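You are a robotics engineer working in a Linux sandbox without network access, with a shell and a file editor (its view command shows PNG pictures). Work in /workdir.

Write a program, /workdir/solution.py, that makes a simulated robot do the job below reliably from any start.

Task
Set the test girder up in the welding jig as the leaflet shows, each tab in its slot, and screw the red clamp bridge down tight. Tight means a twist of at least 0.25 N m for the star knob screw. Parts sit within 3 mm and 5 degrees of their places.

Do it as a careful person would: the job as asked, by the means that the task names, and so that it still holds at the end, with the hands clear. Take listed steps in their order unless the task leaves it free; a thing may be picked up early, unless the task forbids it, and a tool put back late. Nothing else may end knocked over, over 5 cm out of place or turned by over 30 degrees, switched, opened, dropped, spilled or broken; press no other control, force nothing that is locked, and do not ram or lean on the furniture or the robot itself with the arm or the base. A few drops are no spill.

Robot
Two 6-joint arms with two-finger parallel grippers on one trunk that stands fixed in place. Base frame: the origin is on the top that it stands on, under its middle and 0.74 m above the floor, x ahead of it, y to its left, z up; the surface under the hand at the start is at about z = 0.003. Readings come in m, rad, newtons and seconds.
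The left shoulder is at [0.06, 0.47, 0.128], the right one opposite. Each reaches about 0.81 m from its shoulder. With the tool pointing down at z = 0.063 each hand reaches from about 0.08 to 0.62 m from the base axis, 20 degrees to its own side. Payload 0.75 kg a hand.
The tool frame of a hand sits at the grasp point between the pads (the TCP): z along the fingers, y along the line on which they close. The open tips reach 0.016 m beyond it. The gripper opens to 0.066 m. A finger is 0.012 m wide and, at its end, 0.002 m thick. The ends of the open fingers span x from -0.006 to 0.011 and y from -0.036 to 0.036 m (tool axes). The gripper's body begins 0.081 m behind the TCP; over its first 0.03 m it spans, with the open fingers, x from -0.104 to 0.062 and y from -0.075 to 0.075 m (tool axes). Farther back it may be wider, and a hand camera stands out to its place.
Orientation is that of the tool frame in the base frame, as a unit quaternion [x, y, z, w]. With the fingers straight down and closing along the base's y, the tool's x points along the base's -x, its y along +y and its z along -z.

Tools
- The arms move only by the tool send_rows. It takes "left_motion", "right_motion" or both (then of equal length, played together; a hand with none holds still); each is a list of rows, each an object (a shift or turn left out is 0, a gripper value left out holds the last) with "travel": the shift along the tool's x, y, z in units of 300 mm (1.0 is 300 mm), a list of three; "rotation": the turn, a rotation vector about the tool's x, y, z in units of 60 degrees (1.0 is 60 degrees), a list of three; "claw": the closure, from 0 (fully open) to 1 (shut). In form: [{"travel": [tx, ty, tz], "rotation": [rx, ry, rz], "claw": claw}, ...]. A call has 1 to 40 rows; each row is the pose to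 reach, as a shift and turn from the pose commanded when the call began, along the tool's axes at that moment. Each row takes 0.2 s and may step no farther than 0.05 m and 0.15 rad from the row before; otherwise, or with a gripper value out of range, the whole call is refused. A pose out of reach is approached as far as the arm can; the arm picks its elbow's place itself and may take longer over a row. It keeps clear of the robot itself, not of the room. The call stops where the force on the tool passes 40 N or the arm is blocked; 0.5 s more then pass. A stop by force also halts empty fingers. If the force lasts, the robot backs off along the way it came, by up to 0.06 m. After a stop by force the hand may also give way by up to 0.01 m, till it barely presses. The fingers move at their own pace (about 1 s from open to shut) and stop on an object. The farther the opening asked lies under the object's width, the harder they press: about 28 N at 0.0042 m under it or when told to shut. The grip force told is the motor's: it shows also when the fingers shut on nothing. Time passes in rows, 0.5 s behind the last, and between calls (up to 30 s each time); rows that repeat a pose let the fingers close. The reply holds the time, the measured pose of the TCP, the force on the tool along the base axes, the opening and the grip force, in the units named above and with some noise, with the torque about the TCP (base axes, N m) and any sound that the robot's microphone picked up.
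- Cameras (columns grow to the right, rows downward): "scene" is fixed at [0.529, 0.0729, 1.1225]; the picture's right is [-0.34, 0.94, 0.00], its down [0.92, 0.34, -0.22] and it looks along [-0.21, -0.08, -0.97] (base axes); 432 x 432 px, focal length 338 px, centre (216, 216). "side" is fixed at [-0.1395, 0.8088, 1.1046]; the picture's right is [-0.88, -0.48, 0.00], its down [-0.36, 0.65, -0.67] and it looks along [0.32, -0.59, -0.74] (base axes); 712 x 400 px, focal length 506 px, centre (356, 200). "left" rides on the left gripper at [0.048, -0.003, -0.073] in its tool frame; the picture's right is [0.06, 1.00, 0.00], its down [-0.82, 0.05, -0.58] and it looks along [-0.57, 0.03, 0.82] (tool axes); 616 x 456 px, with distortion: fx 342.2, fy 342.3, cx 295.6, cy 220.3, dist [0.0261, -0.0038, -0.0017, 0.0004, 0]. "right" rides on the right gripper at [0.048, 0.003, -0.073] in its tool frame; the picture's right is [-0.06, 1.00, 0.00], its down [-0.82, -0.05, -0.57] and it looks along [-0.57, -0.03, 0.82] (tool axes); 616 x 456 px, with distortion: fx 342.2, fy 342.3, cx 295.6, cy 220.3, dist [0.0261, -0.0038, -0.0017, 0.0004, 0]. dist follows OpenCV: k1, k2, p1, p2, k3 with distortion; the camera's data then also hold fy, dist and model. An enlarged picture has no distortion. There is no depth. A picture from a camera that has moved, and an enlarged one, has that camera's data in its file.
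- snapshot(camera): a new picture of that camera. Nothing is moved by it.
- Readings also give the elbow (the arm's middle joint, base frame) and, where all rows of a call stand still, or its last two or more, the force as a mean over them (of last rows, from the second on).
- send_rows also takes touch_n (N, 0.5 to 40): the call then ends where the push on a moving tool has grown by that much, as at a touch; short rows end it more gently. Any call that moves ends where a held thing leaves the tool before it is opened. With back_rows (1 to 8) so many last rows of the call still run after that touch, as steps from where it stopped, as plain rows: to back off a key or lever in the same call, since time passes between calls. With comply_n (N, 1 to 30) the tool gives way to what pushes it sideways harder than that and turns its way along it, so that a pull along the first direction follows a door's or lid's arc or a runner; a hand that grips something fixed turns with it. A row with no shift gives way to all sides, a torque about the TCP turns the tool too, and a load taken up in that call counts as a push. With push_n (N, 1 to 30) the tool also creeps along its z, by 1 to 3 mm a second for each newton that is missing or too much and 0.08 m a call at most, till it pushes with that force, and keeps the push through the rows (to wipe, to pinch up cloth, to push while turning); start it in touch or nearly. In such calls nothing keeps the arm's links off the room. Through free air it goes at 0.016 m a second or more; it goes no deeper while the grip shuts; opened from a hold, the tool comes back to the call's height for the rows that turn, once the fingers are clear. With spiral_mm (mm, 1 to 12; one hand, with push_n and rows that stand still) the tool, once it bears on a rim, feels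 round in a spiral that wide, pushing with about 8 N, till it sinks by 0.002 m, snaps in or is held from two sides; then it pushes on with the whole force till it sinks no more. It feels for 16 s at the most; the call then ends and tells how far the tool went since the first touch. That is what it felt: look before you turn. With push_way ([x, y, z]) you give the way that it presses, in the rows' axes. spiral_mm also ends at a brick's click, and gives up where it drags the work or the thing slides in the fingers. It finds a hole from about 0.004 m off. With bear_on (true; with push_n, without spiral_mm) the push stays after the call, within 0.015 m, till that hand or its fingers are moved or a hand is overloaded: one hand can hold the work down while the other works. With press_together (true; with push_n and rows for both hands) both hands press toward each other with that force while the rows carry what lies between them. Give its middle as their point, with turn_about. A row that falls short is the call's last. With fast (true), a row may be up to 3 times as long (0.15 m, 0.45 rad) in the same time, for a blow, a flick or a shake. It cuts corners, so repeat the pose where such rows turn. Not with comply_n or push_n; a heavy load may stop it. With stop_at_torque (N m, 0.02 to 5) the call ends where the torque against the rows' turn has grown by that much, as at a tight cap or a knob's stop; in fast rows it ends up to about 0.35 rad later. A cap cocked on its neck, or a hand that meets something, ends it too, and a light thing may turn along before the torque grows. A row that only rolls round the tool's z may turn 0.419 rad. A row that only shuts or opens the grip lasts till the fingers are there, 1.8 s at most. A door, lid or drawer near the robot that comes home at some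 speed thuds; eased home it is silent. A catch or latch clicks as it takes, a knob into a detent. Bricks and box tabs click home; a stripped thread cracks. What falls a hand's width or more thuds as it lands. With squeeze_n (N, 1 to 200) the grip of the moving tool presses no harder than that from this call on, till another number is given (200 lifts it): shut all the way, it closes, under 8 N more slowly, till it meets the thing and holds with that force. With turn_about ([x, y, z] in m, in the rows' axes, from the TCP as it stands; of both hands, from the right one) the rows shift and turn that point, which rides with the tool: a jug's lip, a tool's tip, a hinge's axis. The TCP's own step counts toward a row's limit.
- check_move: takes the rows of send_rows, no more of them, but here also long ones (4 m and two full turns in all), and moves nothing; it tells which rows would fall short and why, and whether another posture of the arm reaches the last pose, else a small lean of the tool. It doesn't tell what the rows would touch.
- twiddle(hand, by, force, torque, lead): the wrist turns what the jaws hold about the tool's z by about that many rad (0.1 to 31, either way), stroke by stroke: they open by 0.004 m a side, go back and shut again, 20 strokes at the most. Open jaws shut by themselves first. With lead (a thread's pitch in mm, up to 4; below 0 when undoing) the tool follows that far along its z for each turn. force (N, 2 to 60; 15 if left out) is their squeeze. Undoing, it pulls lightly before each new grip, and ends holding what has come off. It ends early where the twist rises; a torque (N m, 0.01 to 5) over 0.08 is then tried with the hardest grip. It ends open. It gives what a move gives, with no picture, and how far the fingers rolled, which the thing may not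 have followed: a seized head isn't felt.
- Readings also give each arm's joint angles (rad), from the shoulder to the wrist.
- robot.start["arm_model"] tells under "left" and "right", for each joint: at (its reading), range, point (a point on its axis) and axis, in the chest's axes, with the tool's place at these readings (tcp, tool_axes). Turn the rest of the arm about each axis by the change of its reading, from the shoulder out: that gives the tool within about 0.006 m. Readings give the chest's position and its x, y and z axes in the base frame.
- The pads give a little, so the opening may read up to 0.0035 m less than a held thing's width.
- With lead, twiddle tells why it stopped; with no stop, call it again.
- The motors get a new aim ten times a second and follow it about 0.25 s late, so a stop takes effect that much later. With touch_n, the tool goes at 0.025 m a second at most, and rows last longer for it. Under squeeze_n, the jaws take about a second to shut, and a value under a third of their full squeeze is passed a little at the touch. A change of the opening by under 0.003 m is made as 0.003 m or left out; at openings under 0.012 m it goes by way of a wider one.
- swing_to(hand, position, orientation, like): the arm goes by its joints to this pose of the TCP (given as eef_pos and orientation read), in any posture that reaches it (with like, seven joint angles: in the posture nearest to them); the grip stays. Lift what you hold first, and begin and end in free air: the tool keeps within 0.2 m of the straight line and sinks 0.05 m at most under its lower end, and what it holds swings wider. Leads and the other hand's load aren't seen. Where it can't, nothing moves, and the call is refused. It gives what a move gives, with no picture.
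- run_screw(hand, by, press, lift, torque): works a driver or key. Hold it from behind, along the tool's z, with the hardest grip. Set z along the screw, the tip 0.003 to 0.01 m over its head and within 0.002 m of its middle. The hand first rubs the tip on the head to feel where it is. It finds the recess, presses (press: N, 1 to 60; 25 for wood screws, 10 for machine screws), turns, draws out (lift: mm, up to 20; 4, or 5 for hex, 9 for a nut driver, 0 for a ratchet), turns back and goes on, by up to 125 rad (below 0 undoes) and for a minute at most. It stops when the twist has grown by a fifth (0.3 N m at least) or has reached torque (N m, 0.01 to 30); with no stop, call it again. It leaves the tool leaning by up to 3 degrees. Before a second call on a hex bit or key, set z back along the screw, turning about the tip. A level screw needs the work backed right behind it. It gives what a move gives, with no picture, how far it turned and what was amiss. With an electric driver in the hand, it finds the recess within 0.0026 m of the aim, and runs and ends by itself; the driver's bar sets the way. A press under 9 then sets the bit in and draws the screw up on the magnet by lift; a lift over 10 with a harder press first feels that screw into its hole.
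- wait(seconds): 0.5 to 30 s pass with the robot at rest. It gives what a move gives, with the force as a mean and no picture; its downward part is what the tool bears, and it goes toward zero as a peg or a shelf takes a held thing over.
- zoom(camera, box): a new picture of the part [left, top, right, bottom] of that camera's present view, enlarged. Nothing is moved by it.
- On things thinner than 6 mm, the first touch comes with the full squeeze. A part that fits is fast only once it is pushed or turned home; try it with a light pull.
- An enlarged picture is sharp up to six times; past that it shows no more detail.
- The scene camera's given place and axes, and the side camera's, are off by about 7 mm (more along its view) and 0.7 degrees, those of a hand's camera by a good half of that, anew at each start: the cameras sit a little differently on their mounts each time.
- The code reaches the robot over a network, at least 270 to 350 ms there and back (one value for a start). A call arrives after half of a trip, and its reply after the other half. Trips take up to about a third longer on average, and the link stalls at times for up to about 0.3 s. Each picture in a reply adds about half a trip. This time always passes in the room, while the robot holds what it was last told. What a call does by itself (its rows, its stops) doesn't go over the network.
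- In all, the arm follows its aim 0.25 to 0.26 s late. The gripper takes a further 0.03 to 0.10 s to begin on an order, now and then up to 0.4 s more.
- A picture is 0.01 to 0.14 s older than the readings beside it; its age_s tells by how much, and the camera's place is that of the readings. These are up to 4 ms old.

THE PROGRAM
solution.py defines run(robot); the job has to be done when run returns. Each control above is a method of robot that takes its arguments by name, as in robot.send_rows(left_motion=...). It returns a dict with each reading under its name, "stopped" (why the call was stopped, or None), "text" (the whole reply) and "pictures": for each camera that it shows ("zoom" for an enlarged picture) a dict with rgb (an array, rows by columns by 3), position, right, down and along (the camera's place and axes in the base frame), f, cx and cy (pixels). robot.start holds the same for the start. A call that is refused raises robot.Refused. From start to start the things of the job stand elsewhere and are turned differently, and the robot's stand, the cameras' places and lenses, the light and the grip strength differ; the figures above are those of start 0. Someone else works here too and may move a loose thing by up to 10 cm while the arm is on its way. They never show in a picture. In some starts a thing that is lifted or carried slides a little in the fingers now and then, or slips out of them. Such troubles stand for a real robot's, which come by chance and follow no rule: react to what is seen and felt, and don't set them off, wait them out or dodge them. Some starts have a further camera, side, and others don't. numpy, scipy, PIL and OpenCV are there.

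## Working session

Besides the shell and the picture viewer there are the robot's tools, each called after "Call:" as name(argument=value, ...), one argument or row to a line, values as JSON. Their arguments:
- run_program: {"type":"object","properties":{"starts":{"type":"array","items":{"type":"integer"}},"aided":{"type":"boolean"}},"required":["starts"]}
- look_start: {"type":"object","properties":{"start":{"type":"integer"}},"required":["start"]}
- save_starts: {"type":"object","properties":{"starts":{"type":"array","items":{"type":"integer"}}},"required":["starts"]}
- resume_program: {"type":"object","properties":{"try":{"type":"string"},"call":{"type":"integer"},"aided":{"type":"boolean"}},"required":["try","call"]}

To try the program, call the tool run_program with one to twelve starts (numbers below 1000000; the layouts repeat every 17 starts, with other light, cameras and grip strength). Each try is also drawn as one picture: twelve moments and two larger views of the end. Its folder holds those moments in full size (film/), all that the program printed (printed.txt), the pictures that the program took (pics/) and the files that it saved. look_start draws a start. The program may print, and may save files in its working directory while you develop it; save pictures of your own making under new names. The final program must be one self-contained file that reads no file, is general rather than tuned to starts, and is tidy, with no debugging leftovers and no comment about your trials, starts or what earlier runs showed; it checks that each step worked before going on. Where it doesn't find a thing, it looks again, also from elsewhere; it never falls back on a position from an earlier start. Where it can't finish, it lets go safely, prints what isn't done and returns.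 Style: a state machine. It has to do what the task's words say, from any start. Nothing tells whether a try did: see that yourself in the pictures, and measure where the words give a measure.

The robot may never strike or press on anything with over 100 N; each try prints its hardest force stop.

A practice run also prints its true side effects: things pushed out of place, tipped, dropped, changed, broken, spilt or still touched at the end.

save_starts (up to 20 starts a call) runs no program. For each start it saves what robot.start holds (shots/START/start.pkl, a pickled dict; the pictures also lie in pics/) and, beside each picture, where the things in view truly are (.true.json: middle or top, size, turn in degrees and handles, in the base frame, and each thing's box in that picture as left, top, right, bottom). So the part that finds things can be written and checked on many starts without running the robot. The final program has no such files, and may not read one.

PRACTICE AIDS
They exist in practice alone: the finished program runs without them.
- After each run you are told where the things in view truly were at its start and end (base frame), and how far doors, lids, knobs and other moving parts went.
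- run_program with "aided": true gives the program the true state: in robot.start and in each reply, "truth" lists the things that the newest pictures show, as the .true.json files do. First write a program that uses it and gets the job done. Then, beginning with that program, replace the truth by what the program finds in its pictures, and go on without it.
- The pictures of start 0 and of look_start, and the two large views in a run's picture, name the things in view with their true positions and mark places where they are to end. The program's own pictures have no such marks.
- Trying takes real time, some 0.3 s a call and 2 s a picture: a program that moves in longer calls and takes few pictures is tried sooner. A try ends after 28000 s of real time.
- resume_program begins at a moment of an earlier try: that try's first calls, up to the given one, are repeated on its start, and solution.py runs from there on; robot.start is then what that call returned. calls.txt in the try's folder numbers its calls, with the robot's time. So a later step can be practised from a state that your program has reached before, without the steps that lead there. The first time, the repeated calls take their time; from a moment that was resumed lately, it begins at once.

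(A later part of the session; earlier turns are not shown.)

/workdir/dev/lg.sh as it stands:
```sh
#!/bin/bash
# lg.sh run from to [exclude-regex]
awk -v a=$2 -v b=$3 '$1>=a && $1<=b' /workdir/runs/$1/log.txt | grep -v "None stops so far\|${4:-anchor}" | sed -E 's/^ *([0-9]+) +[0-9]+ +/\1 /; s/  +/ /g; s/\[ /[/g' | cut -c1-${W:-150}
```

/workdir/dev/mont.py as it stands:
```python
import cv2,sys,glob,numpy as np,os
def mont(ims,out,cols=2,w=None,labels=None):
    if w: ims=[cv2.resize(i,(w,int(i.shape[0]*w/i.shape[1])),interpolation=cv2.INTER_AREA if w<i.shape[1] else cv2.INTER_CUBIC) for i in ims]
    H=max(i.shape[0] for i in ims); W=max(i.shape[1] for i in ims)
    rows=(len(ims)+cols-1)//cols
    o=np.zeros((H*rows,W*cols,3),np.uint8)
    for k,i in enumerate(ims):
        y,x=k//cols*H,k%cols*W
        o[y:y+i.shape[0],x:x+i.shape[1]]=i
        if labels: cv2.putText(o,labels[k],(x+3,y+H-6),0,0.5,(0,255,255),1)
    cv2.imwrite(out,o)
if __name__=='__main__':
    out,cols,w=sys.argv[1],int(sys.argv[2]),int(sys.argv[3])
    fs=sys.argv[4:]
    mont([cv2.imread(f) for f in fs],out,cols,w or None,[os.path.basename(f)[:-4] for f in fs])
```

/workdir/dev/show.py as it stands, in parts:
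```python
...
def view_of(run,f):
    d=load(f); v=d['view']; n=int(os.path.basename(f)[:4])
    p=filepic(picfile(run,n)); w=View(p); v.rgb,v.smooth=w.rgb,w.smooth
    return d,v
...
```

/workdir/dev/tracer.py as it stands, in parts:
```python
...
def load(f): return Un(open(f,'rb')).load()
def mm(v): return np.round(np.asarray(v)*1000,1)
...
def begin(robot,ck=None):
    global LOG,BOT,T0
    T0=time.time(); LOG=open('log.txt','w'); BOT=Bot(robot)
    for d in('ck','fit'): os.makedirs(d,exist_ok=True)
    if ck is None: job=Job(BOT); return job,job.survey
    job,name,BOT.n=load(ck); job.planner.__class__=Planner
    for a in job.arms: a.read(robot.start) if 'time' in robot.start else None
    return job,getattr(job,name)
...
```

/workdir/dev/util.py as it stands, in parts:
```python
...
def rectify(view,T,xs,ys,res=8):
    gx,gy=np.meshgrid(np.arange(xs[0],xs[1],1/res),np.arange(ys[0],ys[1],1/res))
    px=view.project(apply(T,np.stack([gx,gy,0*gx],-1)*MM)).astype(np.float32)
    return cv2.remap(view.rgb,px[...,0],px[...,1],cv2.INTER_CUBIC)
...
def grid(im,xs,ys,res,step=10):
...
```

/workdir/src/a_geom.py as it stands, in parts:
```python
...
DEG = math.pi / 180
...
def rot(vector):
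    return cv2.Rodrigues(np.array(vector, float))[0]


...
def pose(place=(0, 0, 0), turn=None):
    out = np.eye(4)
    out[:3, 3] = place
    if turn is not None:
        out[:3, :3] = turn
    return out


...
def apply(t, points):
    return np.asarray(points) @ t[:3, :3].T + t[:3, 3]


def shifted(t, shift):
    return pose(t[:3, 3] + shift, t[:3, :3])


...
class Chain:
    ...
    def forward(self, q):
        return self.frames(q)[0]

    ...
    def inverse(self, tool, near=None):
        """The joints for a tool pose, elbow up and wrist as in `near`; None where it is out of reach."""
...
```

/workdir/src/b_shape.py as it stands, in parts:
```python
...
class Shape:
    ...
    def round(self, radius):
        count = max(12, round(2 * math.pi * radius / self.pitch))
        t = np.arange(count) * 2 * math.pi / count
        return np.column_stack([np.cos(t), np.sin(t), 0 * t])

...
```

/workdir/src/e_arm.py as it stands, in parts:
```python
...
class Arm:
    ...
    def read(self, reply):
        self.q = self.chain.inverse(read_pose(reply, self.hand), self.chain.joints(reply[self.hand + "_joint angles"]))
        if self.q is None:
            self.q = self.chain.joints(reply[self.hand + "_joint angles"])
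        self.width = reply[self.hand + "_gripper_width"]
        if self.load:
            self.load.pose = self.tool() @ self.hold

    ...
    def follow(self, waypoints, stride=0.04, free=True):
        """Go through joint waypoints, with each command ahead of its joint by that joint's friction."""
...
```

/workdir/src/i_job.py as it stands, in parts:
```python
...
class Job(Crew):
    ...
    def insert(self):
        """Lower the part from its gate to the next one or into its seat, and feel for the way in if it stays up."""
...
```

View /tmp/s.png

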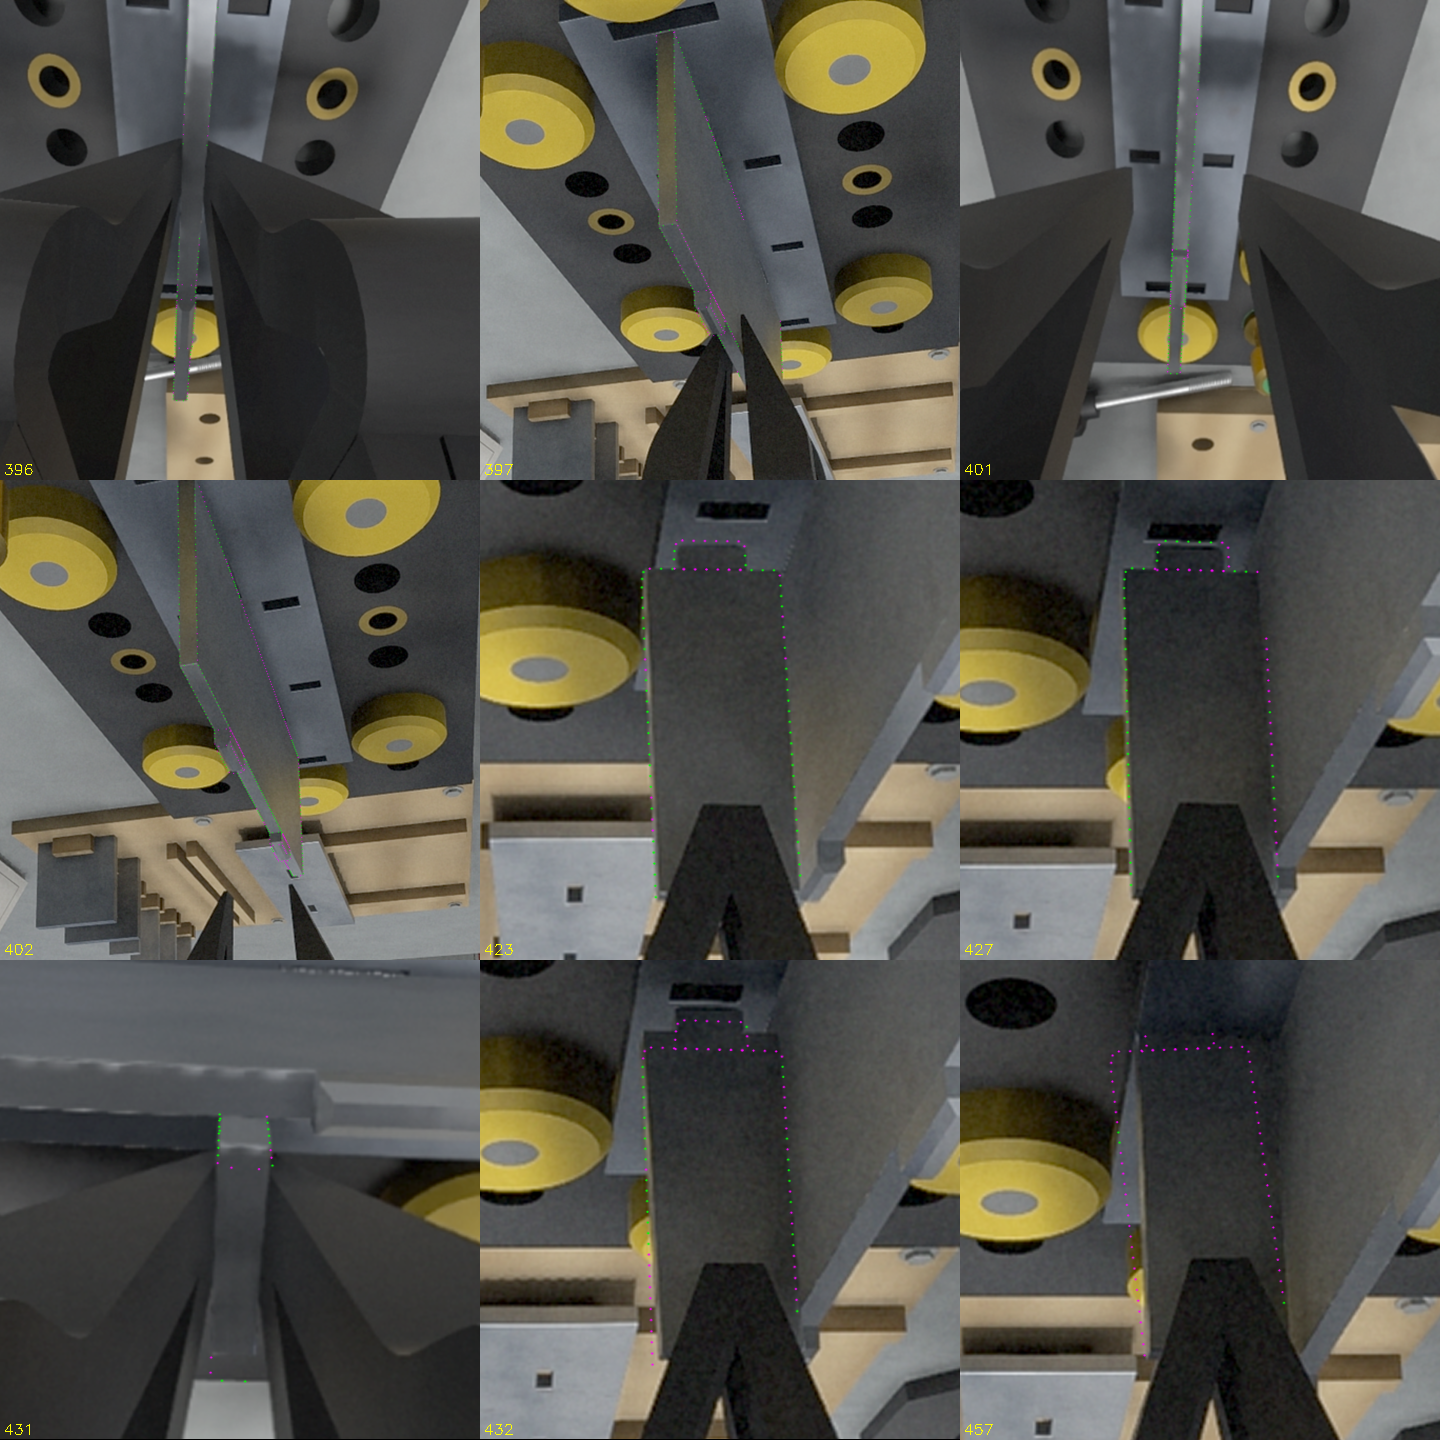

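```bash
cd /workdir; cat > dev/t40.py <<'EOF'
import sys; sys.path[:0]=['/workdir/dev']
from show import *
from util import rectify,grid
out=[]
for run,n,xs,ys in (('015_start47',423,(-18,18),(-12,24)),('015_start47',427,(-18,18),(-12,24)),('015_start47',419,(-18,18),(-12,24)),('015_start47',419,(-18,18),(36,72)),('015_start47',379,(27,63),(-12,24)),('015_start47',379,(-63,-27),(-12,24))):
    d,v=view_of(run,glob.glob(f'/workdir/runs/{run}/fit/{n:04d}_track*')[0]); p=d['bodies'][0]
    e=apply(inv(p.pose),v.eye); s=np.sign(e[1])
    T=p.pose@pose((0,s*2.5e-3,0),np.column_stack([X,Z,-Y]))
    im=rectify(v,T,xs,ys,12); print(n,mm(e),np.percentile(im,[5,50,95]))
    im=np.clip(im/np.percentile(im,97),0,1)**0.7*255
    out.append(grid(im,xs,ys,12,2 if 0 else 6))
mont(out,'/tmp/s.png',3)
EOF
python dev/t40.py
```

```text
423 [  37.  -235.3  124.6] [ 5.65 25.96 47.23]
427 [  34.6 -233.   134.9] [ 9.08 18.21 50.26]
419 [  20.5 -235.1   42.7] [  0.    50.21 147.51]
419 [  20.5 -235.1   42.7] [0. 0. 0.]
379 [298.5 -59.5 158.5] [33.86 40.92 62.32]
379 [298.5 -59.5 158.5] [19.97 63.   81.11]/workdir/dev/t40.py:10: RuntimeWarning: invalid value encountered in divide
  im=np.clip(im/np.percentile(im,97),0,1)**0.7*255
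/workdir/dev/util.py:47: RuntimeWarning: invalid value encountered in cast
  im=np.clip(im[:,:,::-1],0,255).astype(np.uint8).copy()
```

View /tmp/s.png

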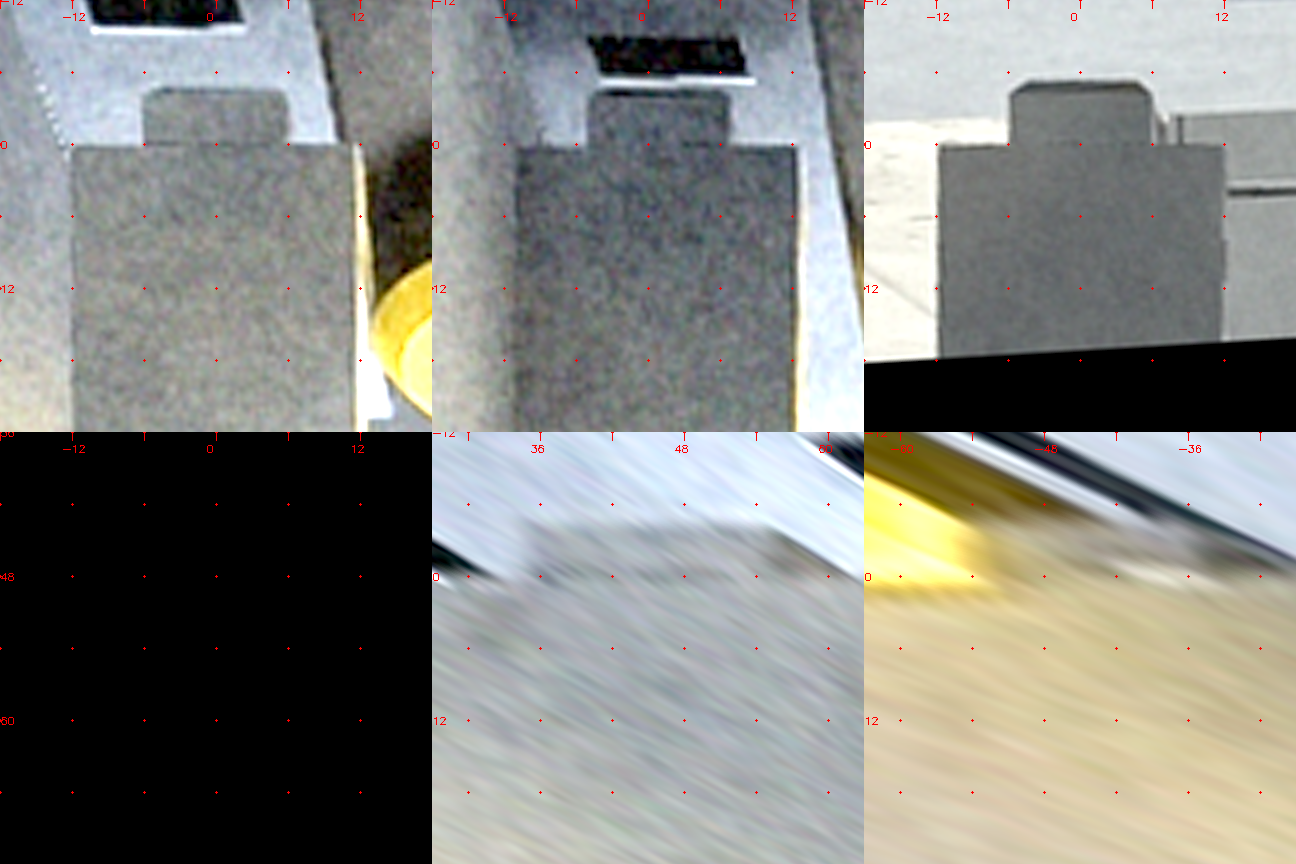

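```bash
cd /workdir; W=190 dev/lg.sh 015_start47 287 363 'anchor\|track\|guide' | head -64
```

```text
287 follow left 1 miss [-6.5 -3.6 0.3] [-0.8 -0.4 -0.3]° at [167. 434. 233.] w65.7 F [6. -1. 5.]
288 == grasp left bottom flange [205. 378. 20.] -> jig [0. 0. 0.] lean 9/10 cost 0.4
289 follow left 1 miss [1.8 -1.4 -0. ] [0.3 -0.1 -0.3]° at [209. 362. 79.] w65.7 F [2. 0. 5.]
290 claw left 66.0 -> 65.7 moved [-0.2 0.1 -0.3] [-0. 0.2 -0.1]°
292 follow left 2 miss [2.6 0.7 -1. ] [0.1 -0. 0.1]° at [209. 367. 59.] w65.7 F [1. -2. 6.]
293 follow left 2 miss [-0.1 -0.5 0.2] [-0.3 -0.1 0.3]° at [206. 366. 60.] w65.7 F [-1. -1. 6.]
294 follow left 1 miss [0.7 0.5 -0. ] [0. 0.1 0.1]° at [207. 371. 36.] w65.7 F [-0. -2. 6.]
295 claw left 0.0 -> 55.7 moved [-0.3 0.2 -0.4] [-0. 0. -0.]°
296 follow left 1 miss [-2.5 0.6 -4.2] [0.4 0.7 0.2]° at [204. 372. 51.] w55.7 F [-0. 2. -13.]
296 == carry 
297 HOLD [-0.4 -0.2 -0.7] [-0.4 -0.1 0. ]°
298 follow right 1 miss [-0.6 -1.4 -11. ] [2.6 -0.2 -0.4]° at [199. -745. 239.] w42.1 F [5. -10. 3.]
299 follow left 2 miss [2.3 3.5 -8. ] [0.7 0.4 -0.1]° at [267. 41. 78.] w55.7 F [-7. 16. -7.]
300 follow right 1 miss [-5.2 1.2 10.3] [0.6 -1.6 0.9]° at [371. -139. 177.] w42.1 F [-9. -7. -1.]
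301 claw right 66.0 -> 66.0 moved [0.1 0.1 0.2] [-0.1 0. 0.1]°
303 GAUGE toes [2.1 1.4 33.4] turn [0.4 0.2 0. ] hold [-0.8 -0.1 -0.9] [-0.1 0.3 -0.1]°
303 == line_up 
304 follow left 2 miss [1.8 0.2 1.2] [0.4 0.1 -0. ]° at [266. 40. 66.] w55.7 F [1. -3. -1.]
305 follow left 2 miss [1.2 0.1 -2.1] [0.3 -0.1 -0. ]° at [266. 40. 62.] w55.7 F [2. -3. -0.]
306 follow left 2 miss [0.2 0.6 -3.2] [0.4 0.1 -0.2]° at [265. 40. 61.] w55.7 F [2. -3. -1.]
308 GAUGE toes [0.3 2.2 16.4] turn [0.5 0.1 -0.2] hold [1.1 -0.1 0.9] [0. 0. -0.]°
309 follow left 2 miss [-0. -0.3 -2.1] [0.1 0. -0.1]° at [265. 38. 63.] w55.7 F [4. -5. -0.]
311 GAUGE toes [-0.1 -0.3 17.9] turn [0. -0. 0.] hold [-0.1 0. -0.2] [-0.1 -0. -0.1]°
311 == insert 
312 follow left 1 miss [0.4 -1.2 8.1] [-0.5 -0.3 -0.2]° at [265. 37. 50.] w55.7 F [2. -5. 13.]
313 call send_rows {'push_n': 8, 'push_way': [-0.16, 0.0, 0.99], 'spiral_mm': 2.5} stopped in row 3 (left hand): it sank and bears again, or is held from two sides; the commanded pose is now
315 GAUGE toes [0.6 -1.4 1.3] turn [-0.5 0.2 -0.2] hold [0.4 0.3 -0.4] [0.3 -0.5 0.1]°
316 follow left 1 miss [-0.2 -0.5 -5.9] [0.5 0.7 -0.6]° at [265. 36. 62.] w55.7 F [-1. 1. -12.]
317 follow left 1 miss [-0.7 -0.2 -0.9] [-0.1 0.4 -0.2]° at [264. 37. 67.] w55.7 F [9. -18. -5.]
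319 GAUGE toes [-0.4 -1.6 22.1] turn [-0.7 0.5 -0.4] hold [-0.1 -0.4 0.1] [-0.2 -0.1 -0. ]°
319 == line_up 
320 follow left 2 miss [-0.3 0.1 1.9] [-0.5 0.4 0.3]° at [264. 38. 67.] w55.7 F [4. -10. -2.]
322 GAUGE toes [-0.1 0. 21.6] turn [-0.4 0.2 0.3] hold [0. 0.6 0.2] [-0.1 0.1 -0.1]°
322 == insert 
323 follow left 1 miss [0.7 -1.7 11.8] [-1.4 -0.4 0.3]° at [265. 36. 54.] w55.7 F [0. -2. 0.]
324 call send_rows {'push_n': 8, 'push_way': [-0.15, 0.0, 0.99], 'spiral_mm': 2.5} None the left tool went since the first touch: [0.0004, 0.0029, -0.0046] | stops so far: 1, the hardest at 
326 GAUGE toes [0.9 0.6 1.3] turn [-0.3 0.6 0.2] hold [0.1 -0.4 -0.5] [0.5 1.3 0.3]°
327 follow left 1 miss [3.3 4.3 -5.6] [0.9 -0. 1.2]° at [269. 43. 62.] w55.7 F [-1. 1. -12.]
328 follow left 1 miss [3.1 2.2 -0.6] [0.2 0.4 1.1]° at [269. 41. 67.] w55.7 F [0. 1. -12.]
330 GAUGE toes [3.6 2.5 22.6] turn [-0.1 0.8 1.2] hold [-0.2 -0.1 -0. ] [-0.3 0.1 0.1]°
330 == line_up 
331 follow left 2 miss [2.1 1.5 2.2] [-0.3 0. 0.7]° at [267. 40. 67.] w55.7 F [4. -8. -2.]
332 follow left 2 miss [1.2 2. 1.4] [-0. -0. 0.5]° at [266. 41. 66.] w55.7 F [4. -8. -2.]
333 follow left 2 miss [0.5 1.8 0.6] [-0. -0. 0.5]° at [265. 40. 65.] w55.7 F [4. -7. -2.]
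335 GAUGE toes [0.6 1.9 20.1] turn [-0.1 0. 0.4] hold [-0.1 0. 0.6] [0. -0. 0.]°
336 follow left 2 miss [0.4 0.6 2.2] [-0.2 -0.1 0.3]° at [265. 39. 67.] w55.7 F [5. -6. -1.]
338 GAUGE toes [0.5 0.7 22.2] turn [-0.1 -0. 0.3] hold [0.3 0. -0.2] [0.1 0.1 -0.1]°
338 == insert 
339 follow left 1 miss [0.6 -1.8 8.6] [-1.1 -0.6 0.1]° at [265. 36. 51.] w55.7 F [0. -2. 6.]
340 call send_rows {'push_n': 8, 'push_way': [-0.14, -0.01, 0.99], 'spiral_mm': 2.5} None the left tool went since the first touch: [-0.0008, 0.0012, -0.0044] | stops so far: 1, the hardest 
342 GAUGE toes [0.1 -0.7 1.4] turn [-0.4 -0.2 -0.9] hold [-0.1 0.2 0.2] [0.3 0.7 -0.1]°
343 follow left 1 miss [1.6 -1.9 -8.5] [0.7 0.3 -0.3]° at [266. 36. 60.] w55.7 F [1. 4. -12.]
344 follow left 1 miss [1.2 -2. -4.5] [-0.1 0.1 0. ]° at [265. 36. 64.] w55.7 F [8. -15. -7.]
345 follow left 1 miss [-1.4 -2.8 0.5] [-0.7 -0.1 -0.1]° at [263. 35. 69.] w55.7 F [8. -16. -7.]
347 GAUGE toes [-1.5 -3.2 23.5] turn [2.3 -0.6 -0.8] hold [0.4 -0.4 -0.1] [-0.3 3.4 -0.3]°
347 == line_up 
348 follow left 2 miss [0.7 -2.5 5.8] [-0.9 -0.5 -0.3]° at [265. 37. 71.] w55.7 F [0. -1. -1.]
349 follow left 2 miss [-0.5 -1.1 3.9] [-0.5 -0.3 0.2]° at [264. 38. 69.] w55.7 F [2. -4. 0.]
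350 follow left 2 miss [0.3 -1. 2.2] [-0.2 -0.3 0.1]° at [265. 38. 68.] w55.7 F [-0. 0. 0.]
352 GAUGE toes [0.2 -1. 21.7] turn [-0.2 -0.2 0. ] hold [-0.1 0.1 0.4] [0. -0.1 0.1]°
352 == insert 
353 follow left 1 miss [0.4 -1.2 8.4] [-0.6 -0.3 -0.2]° at [265. 38. 51.] w55.7 F [2. -5. 12.]
354 call send_rows {'push_n': 8, 'push_way': [-0.08, -0.0, 1.0], 'spiral_mm': 2.5} stopped in row 3 (left hand): it sank and bears again, or is held from two sides; the commanded pose is now
356 GAUGE toes [1. -1.4 0.6] turn [-0.3 -0.3 -0.2] hold [-0. 0.2 -0.2] [0.1 0.2 -0. ]°
```

```bash
cd /workdir; for r in 36 41; do grep "VERIFY\|TROUBLE" runs/015_start$r/log.txt | sed -E 's/  +/ /g' | cut -c1-75 | sed 's/VERIFY//; s/TROUBLE//' ; done;  grep "track.*stud\|HOLD" runs/015_start36/log.txt | sed -n '7,22p' | cut -c1-120
```

```text
 103 297  stop disc seated [-0.3 0.2 0. ] [0. 0. 0.]°
 135 374  stop disc seated [ 0.1 -0.1 0. ] [0. 0. 0.]°
 167 450  stop disc seated [-0.3 0. 0. ] [0. 0. 0.]°
 206 552  stop disc seated [-0.3 -0.2 0. ] [0. 0. 0.]°
 237 621  stop disc seated [ 0.3 -0.2 0. ] [0. 0. 0.]°
 277 693  stop disc seated [0.1 0.4 0. ] [0. 0. 0.]°
 314 769 !!  the brass stud is not where it should be in the fingers
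 321 785 !!  the brass stud is not where it should be in the fingers
 324 792 !!  the brass stud is not where it should be in the fingers
 326 796 !!  the brass stud is not where it should be in the fingers
 346 844  brass stud not seated [0.4 0.8 0.1] [ 0.4 -0.2 0. ]°
 379 921  brass stud seated [ 0.5 -0.1 0. ] [0. 0. 0.]°
 412 1011  bottom flange seated [-1.3 1.2 0. ] [0. 0. 0.2]°
 447 1130  web not seated [-1.5 1.9 -0.2] [ 0. 0.1 -0.1]°
 460 1158 !!  the web is not where it should be in the fingers
 487 1224  web not seated [-1. -7.7 -3.1] [-2.8 5.5 -0.3]°
 528 1356  web seated [-0.2 1.7 0. ] [ 0. 0. -0.4]°
 553 1406 !!  the stiffener is not where it should be in the fingers
 617 1556  stiffener not seated [-0.2 -0.7 3. ] [-0.3 -0.5 0. ]°
 678 1753 !!  the stiffener is not where it should be in the fingers
 743 1902 !!  the stiffener does not go into its seat
 801 2010 !!  the stiffener does not go into its seat
 852 2127  stiffener not seated [-0.5 -0.7 -2.3] [ 2.4 -0.4 0.2]°
 83 235  stop disc seated [0.3 0.4 0. ] [0. 0. 0.]°
 111 299  stop disc seated [-0.3 -0.2 0. ] [0. 0. 0.]°
 142 369  stop disc seated [ 0.4 -0.3 0. ] [0. 0. 0.]°
 173 448  stop disc seated [ 0. -0.4 0. ] [0. 0. 0.]°
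 211 541  stop disc seated [-0.3 0.3 0. ] [0. 0. 0.]°
 242 611  stop disc seated [0.2 0.3 0. ] [0. 0. 0.]°
 282 668  brass stud seated [-0.1 0.2 0. ] [0. 0. 0.]°
 294 685 !!  the left arm stopped: stopped in row 7 (left hand): the
 328 742  bottom flange seated [-0.3 0.3 0. ] [0. 0. 0.1]°
 360 816  web seated [ 0.2 -0.7 0. ] [0. 0. 0.]°
 392 918  stiffener seated [ 0.9 -1.4 0. ] [0. 0. 0.1]°
 423 994  stiffener not seated [-2.8 -1.1 -1.6] [-0.4 2.1 -0.4]°
 458 1082 !!  the stiffener is not where it should be in the fingers
 479 1128  stiffener not seated [ 1.6 -0.5 1.1] [ 0.5 0. -0.2]°
 503 1187 !!  the stiffener is not where it should be in the fingers
 534 1261  stiffener not seated [ 1.2 -0.2 -5.8] [-0. 0.5 0.3]°
 564 1335  stiffener not seated [ 0.7 -2.4 0.3] [-1.4 -0.1 -0.2]°
 247   636   HOLD [ 1.   1.4 -1.5] [ 0.2 -0.9 -0.2]°
 280   697    track right brass stud OK s0.51 a31 st0.0 [ 0.1  0.  -0.1] [-0.  0.  0.]° at [ 448.5 -179.    79. ]
 283   700    track right brass stud OK s0.49 a55 st0.6 [-0.6 -0.4  1.4] [ 0.4 -0.4  0. ]° at [ 447.9 -179.4   80.3]
 292   712    track right brass stud OK s0.49 a58 st0.3 [0.3 0.2 0.2] [ 0.8 -1.1  0. ]° at [ 449.8 -179.5  121.4]
 292   712   HOLD [-1.2 -0.3 -0.5] [-0.  -1.4 -0. ]°
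 295   718    track right brass stud OK s0.51 a59 st0.6 [-0.3  0.2 -0.3] [0.  0.1 0. ]° at [324.8 -51.1 112.2]
 296   719    track left brass stud OK s0.50 a59 st1.4 [ 0.3  0.2 -0.7] [-0.2  0.3  0. ]° at [325.1 -50.8 111.5]
 300   725    track right brass stud OK s0.56 a65 st1.2 [ 0.1 -0.9  0.4] [ 0.1 -0.3  0. ]° at [323.6 -57.9  91. ]
 301   727    track left brass stud OK s0.46 a53 st2.0 [ 0.3  0.3 -0.8] [-0.2  0.6  0. ]° at [323.9 -57.6  90.2]
 305   736    track right brass stud OK s0.54 a65 st0.4 [ 0.  -0.1  1.2] [ 0.4 -0.6  0. ]° at [324.6 -56.4  92.2]
 306   738    track left brass stud OK s0.46 a53 st1.9 [ 0.4  0.3 -0.9] [-0.3  0.5  0. ]° at [325.  -56.1  91.3]
 310   745    track right brass stud OK s0.54 a63 st0.6 [0.  0.4 1. ] [ 0.5 -0.5  0. ]° at [324.9 -52.8  91.5]
 311   747    track left brass stud OK s0.46 a54 st2.1 [ 0.3  0.3 -0.8] [-0.3  0.6  0. ]° at [325.3 -52.5  90.6]
 314   769    track right brass stud FAIL s0.13 a14 st1.8 [1.8 2.2 3.3] [2.2 0.  0. ]° at [326.9 -54.6  67. ]
 314   769    track right brass stud FAIL s0.12 a14 st2.6 [ 0.6 -0.4 17.7] [2.6 2.1 0. ]° at [326.9 -54.6  67. ]
 321   785    track right brass stud FAIL s0.16 a14 st3.4 [-2.5 -1.8  0. ] [11.3 -8.8  0. ]° at [ 368.  -182.8  101.7]
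```

```bash
cd /workdir; W=250 dev/lg.sh 015_start36 297 316 'anchor\|track\|guide'; W=250 dev/lg.sh 015_start36 447 460 'anchor\|guide\|follow'; grep -h "stopped in row" runs/015_*/log.txt | sed -E 's/.*stopped in row [0-9]+ //' | cut -c1-90 | sort | uniq -c; python dev/show.py 015_start36 4 380 310 314 321 460 >/dev/null
```

```text
297 follow right 2 miss [-0.2 -0.7 0.2] [-0.2 -0.5 0.3]° at [327. -54. 101.] w23.1 F [2. 4. 4.]
298 follow right 2 miss [-0.6 -1.5 1.5] [-0. -0.1 0.3]° at [327. -55. 102.] w23.1 F [2. 3. 3.]
299 follow right 2 miss [-0.4 -1.2 1.9] [-0.1 -0.1 -0.2]° at [327. -54. 103.] w23.1 F [2. 3. 3.]
301 GAUGE toes [-0.6 -2.4 26.2] turn [-0.3 0.2 -0.1] hold [0.7 -0.6 0.7] [-0. 0.4 -0.1]°
302 follow right 2 miss [0.6 -0.5 -1. ] [0.1 -0.2 -0.2]° at [328. -53. 101.] w23.1 F [1. 4. 3.]
303 follow right 2 miss [0.9 -2.1 -0.1] [-0.1 -0.1 0.1]° at [328. -55. 102.] w23.1 F [2. 3. 2.]
304 follow right 2 miss [0.8 -0.6 2.2] [0.1 -0.1 -0.1]° at [328. -53. 104.] w23.1 F [2. 2. 2.]
306 GAUGE toes [1. -0.6 27.3] turn [0.1 -0.2 -0. ] hold [0.3 -0.4 -0.1] [0.1 -0. -0.1]°
307 follow right 2 miss [-0.6 1.4 1. ] [-0.1 -0.1 0.1]° at [327. -51. 103.] w23.1 F [2. 3. 3.]
308 follow right 2 miss [-1.5 -1.3 -2.6] [-0.2 0.3 -0. ]° at [326. -53. 99.] w23.1 F [3. 4. 3.]
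309 follow right 2 miss [1. 2.8 1.6] [0.1 -0.2 0.1]° at [328. -49. 103.] w23.1 F [1. 2. 3.]
311 GAUGE toes [1.2 3.1 26.6] turn [0.2 -0.1 0.1] hold [-0.1 0.5 -0.1] [-0.2 0. 0. ]°
311 == insert 
312 follow right 1 miss [2. 3.5 13.7] [1.5 -1.1 0.1]° at [329. -49. 87.] w23.1 F [5. 8. 21.]
313 call send_rows {'push_n': 8, 'push_way': [0.02, -0.0, 1.0], 'spiral_mm': 2.5} None the right tool went since the first touch: [0.001, -0.0021, -0.0077]
314 !! TROUBLE the brass stud is not where it should be in the fingers
314 == recover 
315 call wait {'seconds': 1} None 
315 == put_back 
316 follow right 1 miss [-2.6 -3.3 -9.5] [-1.6 1. -0.3]° at [327. -55. 90.] w21.0 F [-1. -5. -6.]
447 track right web OK s0.51 a111 st1.5 [-0.2 0.6 0.8] [0.2 0.3 -0.1]° at [272.7 71.4 65.8]
447 VERIFY web not seated [-1.5 1.9 -0.2] [0. 0.1 -0.1]°
447 == choose 
447 == inspect left web [273. 71. 66.] -> jig [0. 0. 6.] lean 9/10 cost 0.4
449 claw left 66.0 -> 66.0 moved [0.2 0.3 1.5] [-0.1 -0.1 0.4]°
450 track left web FAIL s0.37 a28 st3.5 [1. 5.1 1.4] [1.1 -8.3 -0.1]° at [272.7 71.4 65.8]
450 find web 0.9s 0.56[272. 94. 38.] t3
450 track left web OK s0.44 a22 st1.0 [2.2 -1.2 -4.4] [-2. -2.7 -0.2]° at [274.5 92.4 33.6]
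450 == grasp left web [274. 92. 34.] -> jig [0. 0. 6.] lean 14/10 cost 0.4
452 claw left 23.0 -> 23.4 moved [-0.6 0.4 0.4] [-0.1 -0.3 -0.4]°
453 track left web OK s0.42 a26 st2.2 [0.7 3.2 15.5] [-2.1 -0.9 -0.8]° at [275.2 95.7 49.2]
457 claw left 0.0 -> 4.8 moved [-2.1 -0.8 -0.5] [-0.2 0.3 0. ]°
459 == carry 
460 track left web FAIL s0.37 a21 st1.4 [0.7 0.8 0.6] [-1.3 0.1 0.4]° at [274.6 95.1 110.2]
460 track left web FAIL s0.25 a15 st2.5 [1.4 -6. -12.9] [-13.6 -3.6 -2.5]° at [274.6 95.1 110.2]
460 !! TROUBLE the web is not where it should be in the fingers
460 == recover 
      9 (left hand): it sank and bears again, or is held from two sides; the commanded pose is now
      4 (left hand): the held thing left the tool; the commanded pose is now the measured one
      8 (right hand): it sank and bears again, or is held from two sides; the commanded pose is no
      1 (right hand): the force on the tool passed its limit at 40 N (the readings are from after 
```

View /tmp/s.png

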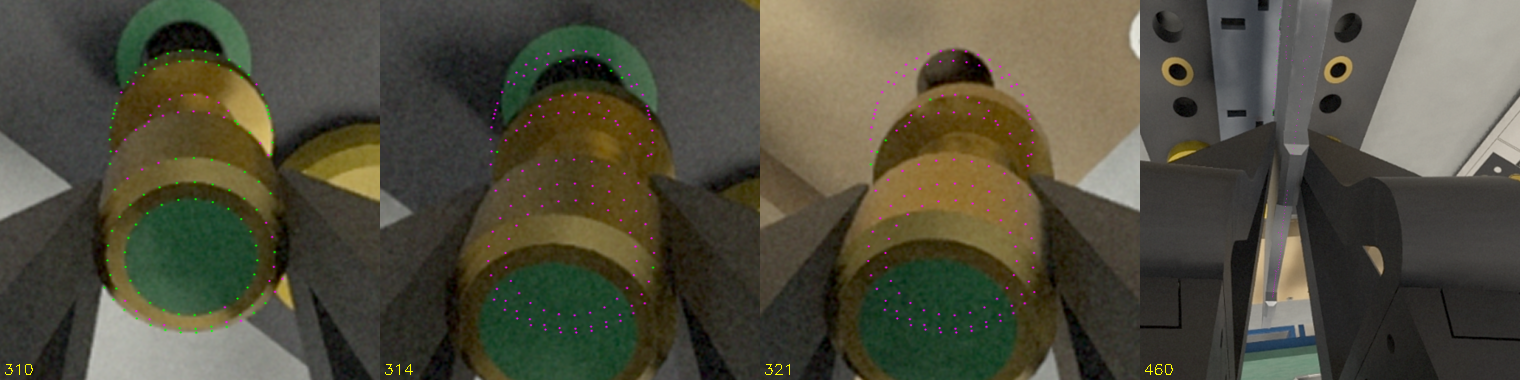

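```bash
cd /workdir; cat > dev/t41.py <<'EOF'
import numpy as np,sys
np.set_printoptions(precision=1,suppress=True,linewidth=200)
rows=[l.split() for l in open('/workdir/runs/015_start36/lead.txt')]
k=0
for r in rows:
    if r[1]=='brass_stud':
        v=np.array(r[2:],float); k+=1
        if k<14: print(r[0],(v[:6]*1e3).round(),'lead',v[6:12]*1e3,v[12:18].astype(int))
EOF
python dev/t41.py; python - <<'EOF'
import pickle
d=pickle.load(open('/workdir/shots/3/start.pkl','rb')); print(d['arm_model']['right']); print(d['text'][:100])
EOF
```

```text
right [ 620.  441. 1293.  -36. 1399.  108.] lead [  4.2 -19.4 -32.2 -18.8  18.1   3.5] [0 0 0 0 1 0]
right [ 620.  430. 1284.  -34. 1396.  112.] lead [  7.9 -20.  -26.  -20.2   4.6   7.7] [1 0 0 0 0 1]
right [ 994.  468. 1254.  -29. 1410.  234.] lead [  1.3  11.4 -13.1  -7.6   2.6  -3.9] [1 1 0 1 0 1]
right [ 994.  471. 1326.  -39. 1343.  227.] lead [-3.4 15.9 -2.6 -7.5  6.3 -7.3] [0 1 1 0 0 0]
right [ 990.  467. 1327.  -31. 1347.  222.] lead [ -1.1  21.4  -6.5 -10.4   4.4  -2.2] [0 1 1 0 0 0]
right [ 990.  468. 1324.  -31. 1349.  230.] lead [-1.1 22.5 -6.3 -9.6  2.  -8.3] [0 1 1 0 0 0]
right [ 991.  469. 1330.  -33. 1331.  232.] lead [ -0.1  21.6 -12.1  -9.   12.9  -7.9] [0 1 1 0 0 0]
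right [ 989.  468. 1328.  -34. 1339.  226.] lead [  2.3  23.4 -13.3  -7.5   9.2  -2.7] [0 1 1 0 0 0]
right [ 990.  468. 1321.  -32. 1343.  230.] lead [ 2.6 25.1 -8.4 -8.7  5.9 -5.3] [0 1 1 0 0 0]
right [ 995.  476. 1312.  -31. 1348.  233.] lead [-2.1 19.3 -0.8 -6.9  0.8 -7.6] [0 1 1 0 0 0]
right [ 992.  472. 1330.  -28. 1339.  231.] lead [ -0.2  21.5 -15.1  -9.6   7.8  -6.8] [0 1 1 0 0 0]
right [ 994.  479. 1304.  -32. 1348.  232.] lead [-2.3 14.6  6.4 -6.  -0.6 -7.8] [0 1 1 0 0 0]
right [ 991.  493. 1327.  -37. 1340.  227.] lead [ -1.7 -30.9 -25.7  -6.4   6.6 -13.2] [0 0 0 0 1 0]
{'at': [0.0014, -0.06667, 0.0, 1.72857, -0.00105, 1.49069, -0.00349], 'range': [[-3.05433, 3.05433], [-1.81514, 1.22173], [0.0, 0.0], [0.03491, 3.10669], [-3.05433, 3.05433], [-1.8326, 2.19911], [-3.05433, 3.05433]], 'point': [[0.06, -0.47, -0.048], [0.06, -0.47, 0.0], [0.06, -0.47, 0.0], [0.0994, -0.4699, 0.3033], [0.2986, -0.4697, 0.2852], [0.3982, -0.4695, 0.2761], [0.397, -0.4696, 0.1713]], 'axis': [[0.0, 0.0, 1.0], [-0.0014, 1.0, 0.0], [0.0, 0.0, 0.0], [-0.0014, 1.0, 0.0], [0.9959, 0.0014, -0.0909], [-0.0015, 1.0, -0.0011], [-0.0109, -0.0011, -0.9999]], 'slides': [False, False, False, False, False, False, False], 'tcp': [0.3961, -0.4697, 0.0763], 'tool_axes': [[-0.9999, -0.0042, 0.0102], [-0.0042, 1.0, -0.001], [-0.0102, -0.0011, -0.9999]]}
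time: 0.0
left_eef_pos: [0.2931, 0.2992, 0.3504]
left_orientation: [0.001, 1.0, 0.003, -0.002]
left_
```

```bash
cd /workdir; cat > solution.py <<'EOF'
import sys; sys.path.insert(0,'/workdir/dev')
from tracer import *
import tracer
def run(robot):
    f=open('out.txt','w'); job,_=begin(robot); a=job.arms[1]; B=tracer.BOT
    T=pose([0.327,-0.054,0.14],rot(Z*50*DEG)@rot(Y*math.pi)); q=a.chain.inverse(T); a.follow([q]); a.follow([q])
    def series(tag,fn,n):
        out=[]
        for k in range(n):
            r=fn(k); a.read(r); out.append(mm(np.array(r['right_eef_pos'])-T[:3,3]))
        out=np.array(out); print(tag,'sd',out.std(0),' '.join('%.1f,%.1f,%.1f'%tuple(o) for o in out),file=f,flush=True)
    row=lambda z=0,x=0:{'travel':[x/300,0,z/300],'rotation':[0,0,0]}
    series('wait',lambda k:B.wait(seconds=0.5),10)
    series('still1',lambda k:B.send_rows(right_motion=[row()]),10)
    series('wait',lambda k:B.wait(seconds=1),10)
    series('still5',lambda k:B.send_rows(right_motion=[row()]*5),8)
    series('updown',lambda k:B.send_rows(right_motion=[row(-8),row(-16),row(-16),row(-8),row(),row()]),10)
    series('updownslow',lambda k:B.send_rows(right_motion=[row(-8),row(-16),row(-16)]+[row(-16+i) for i in range(1,17)]),8)
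    series('updowntouch',lambda k:B.send_rows(right_motion=[row(-8),row(-16),row(-16),row(-8),row(),row()],touch_n=35),8)
    def dither(k):
        return B.send_rows(right_motion=[row(-8),row(-16),row(-16),row(-8),row()]+[row(s*m,s*m) for m in (5,4,3,2,1) for s in (1,-1)]+[row()])
    series('dither',dither,8)
    P=a.chain.forward(a.command); U=shifted(P,Z*0.016)
    def sw(k):
        for t in (U,P): r=B.swing_to(hand='right',position=t[:3,3].tolist(),orientation=Rotation.from_matrix(t[:3,:3]).as_quat().tolist())
        return r
    series('swing',sw,8)
    series('wait',lambda k:B.wait(seconds=1),10)
EOF
```

```text
(no output)
```

Call:
run_program(
  starts=[36],
)

```text
start 36: the program ran to its end; ended at 216 s after 100 calls; force stops 0; side effects: none; picture: runs/016_start36/film.png
truly, at the start (base frame, m): dark bottom flange middle [0.226, 0.385, 0.023], turned -90.0 degrees; bright top flange middle [0.318, 0.384, 0.023], turned -93.0 degrees; long web plate middle [0.385, 0.385, 0.04], turned -90.0 degrees; narrow stiffener middle [0.452, 0.497, 0.037], turned -90.0 degrees; narrow stiffener middle [0.452, 0.452, 0.037], turned -90.0 degrees; narrow stiffener middle [0.452, 0.407, 0.037], turned -90.0 degrees; narrow stiffener middle [0.452, 0.362, 0.037], turned -90.0 degrees; girder end plate middle [0.452, 0.317, 0.037], turned -90.0 degrees; girder end plate middle [0.452, 0.272, 0.037], turned -90.0 degrees; yellow stop disc middle [0.434, 0.054, 0.017], turned 115.0 degrees; yellow stop disc middle [0.057, -0.154, 0.017], turned -110.0 degrees; yellow stop disc middle [0.538, -0.239, 0.017], turned -77.0 degrees; yellow stop disc middle [0.095, -0.043, 0.017], turned -69.0 degrees; yellow stop disc middle [0.451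, -0.038, 0.017], turned -2.0 degrees; yellow stop disc middle [0.316, -0.439, 0.017], turned -130.0 degrees; brass earth stud middle [0.452, -0.199, 0.058], turned -90.0 degrees
truly, at the end (base frame, m): dark bottom flange middle [0.226, 0.385, 0.023], turned -90.0 degrees; bright top flange middle [0.318, 0.384, 0.023], turned -93.0 degrees; long web plate middle [0.385, 0.385, 0.04], turned -90.0 degrees; narrow stiffener middle [0.452, 0.497, 0.037], turned -90.0 degrees; narrow stiffener middle [0.452, 0.452, 0.037], turned -90.0 degrees; narrow stiffener middle [0.452, 0.407, 0.037], turned -90.0 degrees; narrow stiffener middle [0.452, 0.362, 0.037], turned -90.0 degrees; girder end plate middle [0.452, 0.317, 0.037], turned -90.0 degrees; girder end plate middle [0.452, 0.272, 0.037], turned -90.0 degrees; yellow stop disc middle [0.434, 0.054, 0.017], turned 115.0 degrees; yellow stop disc middle [0.057, -0.154, 0.017], turned -110.0 degrees; yellow stop disc middle [0.538, -0.239, 0.017], turned -77.0 degrees; yellow stop disc middle [0.095, -0.043, 0.017], turned -69.0 degrees; yellow stop disc middle [0.451, -0.038, 0.017], turned -2.0 degrees; yellow stop disc middle [0.316, -0.439, 0.017], turned -130.0 degrees; brass earth stud middle [0.452, -0.199, 0.058], turned -90.0 degrees
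```

```bash
cd /workdir; cat runs/016_start36/out.txt
```

```text
wait sd [0.27 0.17 0.14] 3.4,1.0,-0.6 3.6,1.1,-0.5 3.7,1.2,-0.3 3.8,1.3,-0.3 3.9,1.4,-0.3 4.0,1.4,-0.3 4.1,1.5,-0.3 4.1,1.5,-0.4 4.2,1.5,-0.5 4.3,1.5,-0.7
still1 sd [0.04 0.09 0.18] 4.3,1.6,-0.7 4.3,1.6,-0.8 4.4,1.6,-0.9 4.4,1.6,-1.0 4.4,1.6,-1.1 4.4,1.6,-1.1 4.4,1.6,-1.2 4.4,1.4,-1.1 4.4,1.4,-1.2 4.4,1.4,-1.3
wait sd [0.03 0.13 0.27] 4.4,1.4,-1.4 4.4,1.4,-1.5 4.4,1.4,-1.6 4.4,1.7,-1.6 4.4,1.7,-1.7 4.4,1.7,-1.8 4.4,1.7,-1.9 4.4,1.7,-2.0 4.4,1.7,-2.1 4.5,1.6,-2.3
still5 sd [0.1  0.05 0.24] 4.5,1.6,-2.4 4.5,1.6,-2.5 4.5,1.6,-2.6 4.5,1.6,-2.7 4.5,1.6,-2.8 4.3,1.5,-3.0 4.3,1.5,-3.0 4.3,1.5,-3.1
updown sd [0.59 0.61 1.94] 5.4,3.1,0.0 5.5,3.1,0.9 5.1,3.2,-0.4 6.4,3.8,2.3 6.0,4.0,2.0 4.2,2.6,-3.5 5.6,4.8,4.1 5.1,4.2,1.7 4.9,3.8,-0.4 4.9,3.8,0.1
updownslow sd [0.2  0.26 0.59] 5.5,4.4,0.5 5.3,4.2,0.5 5.8,4.8,0.6 5.3,4.0,-0.9 5.5,4.2,-0.6 5.8,4.6,0.5 5.8,4.3,0.0 5.7,4.0,-0.7
updowntouch sd [0.62 0.42 0.9 ] 5.8,4.1,-1.7 6.3,4.5,-0.6 5.4,5.2,-0.2 5.0,4.6,-2.0 5.1,4.4,-1.3 4.8,4.8,-2.1 4.7,4.7,-2.3 4.2,3.7,-3.2
dither sd [0.48 0.42 0.93] 4.2,4.0,-3.2 4.2,3.4,-4.4 4.2,3.1,-5.5 4.6,4.0,-4.2 4.8,4.1,-2.4 4.9,4.1,-4.0 5.5,3.0,-4.1 5.3,3.7,-5.2
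swing sd [0.21 0.29 0.46] 3.5,4.5,-4.9 3.6,4.4,-5.0 3.7,4.3,-5.0 3.7,4.0,-5.7 3.9,3.7,-6.0 3.8,3.7,-5.9 4.1,3.9,-5.5 4.1,3.9,-6.1
wait sd [0.13 0.24 0.56] 3.7,3.6,-7.1 3.6,3.5,-7.5 3.6,3.3,-7.8 3.5,3.2,-8.0 3.4,3.2,-8.3 3.4,3.0,-8.4 3.4,3.0,-8.5 3.4,2.9,-8.7 3.3,2.9,-8.8 3.3,2.9,-8.9
```

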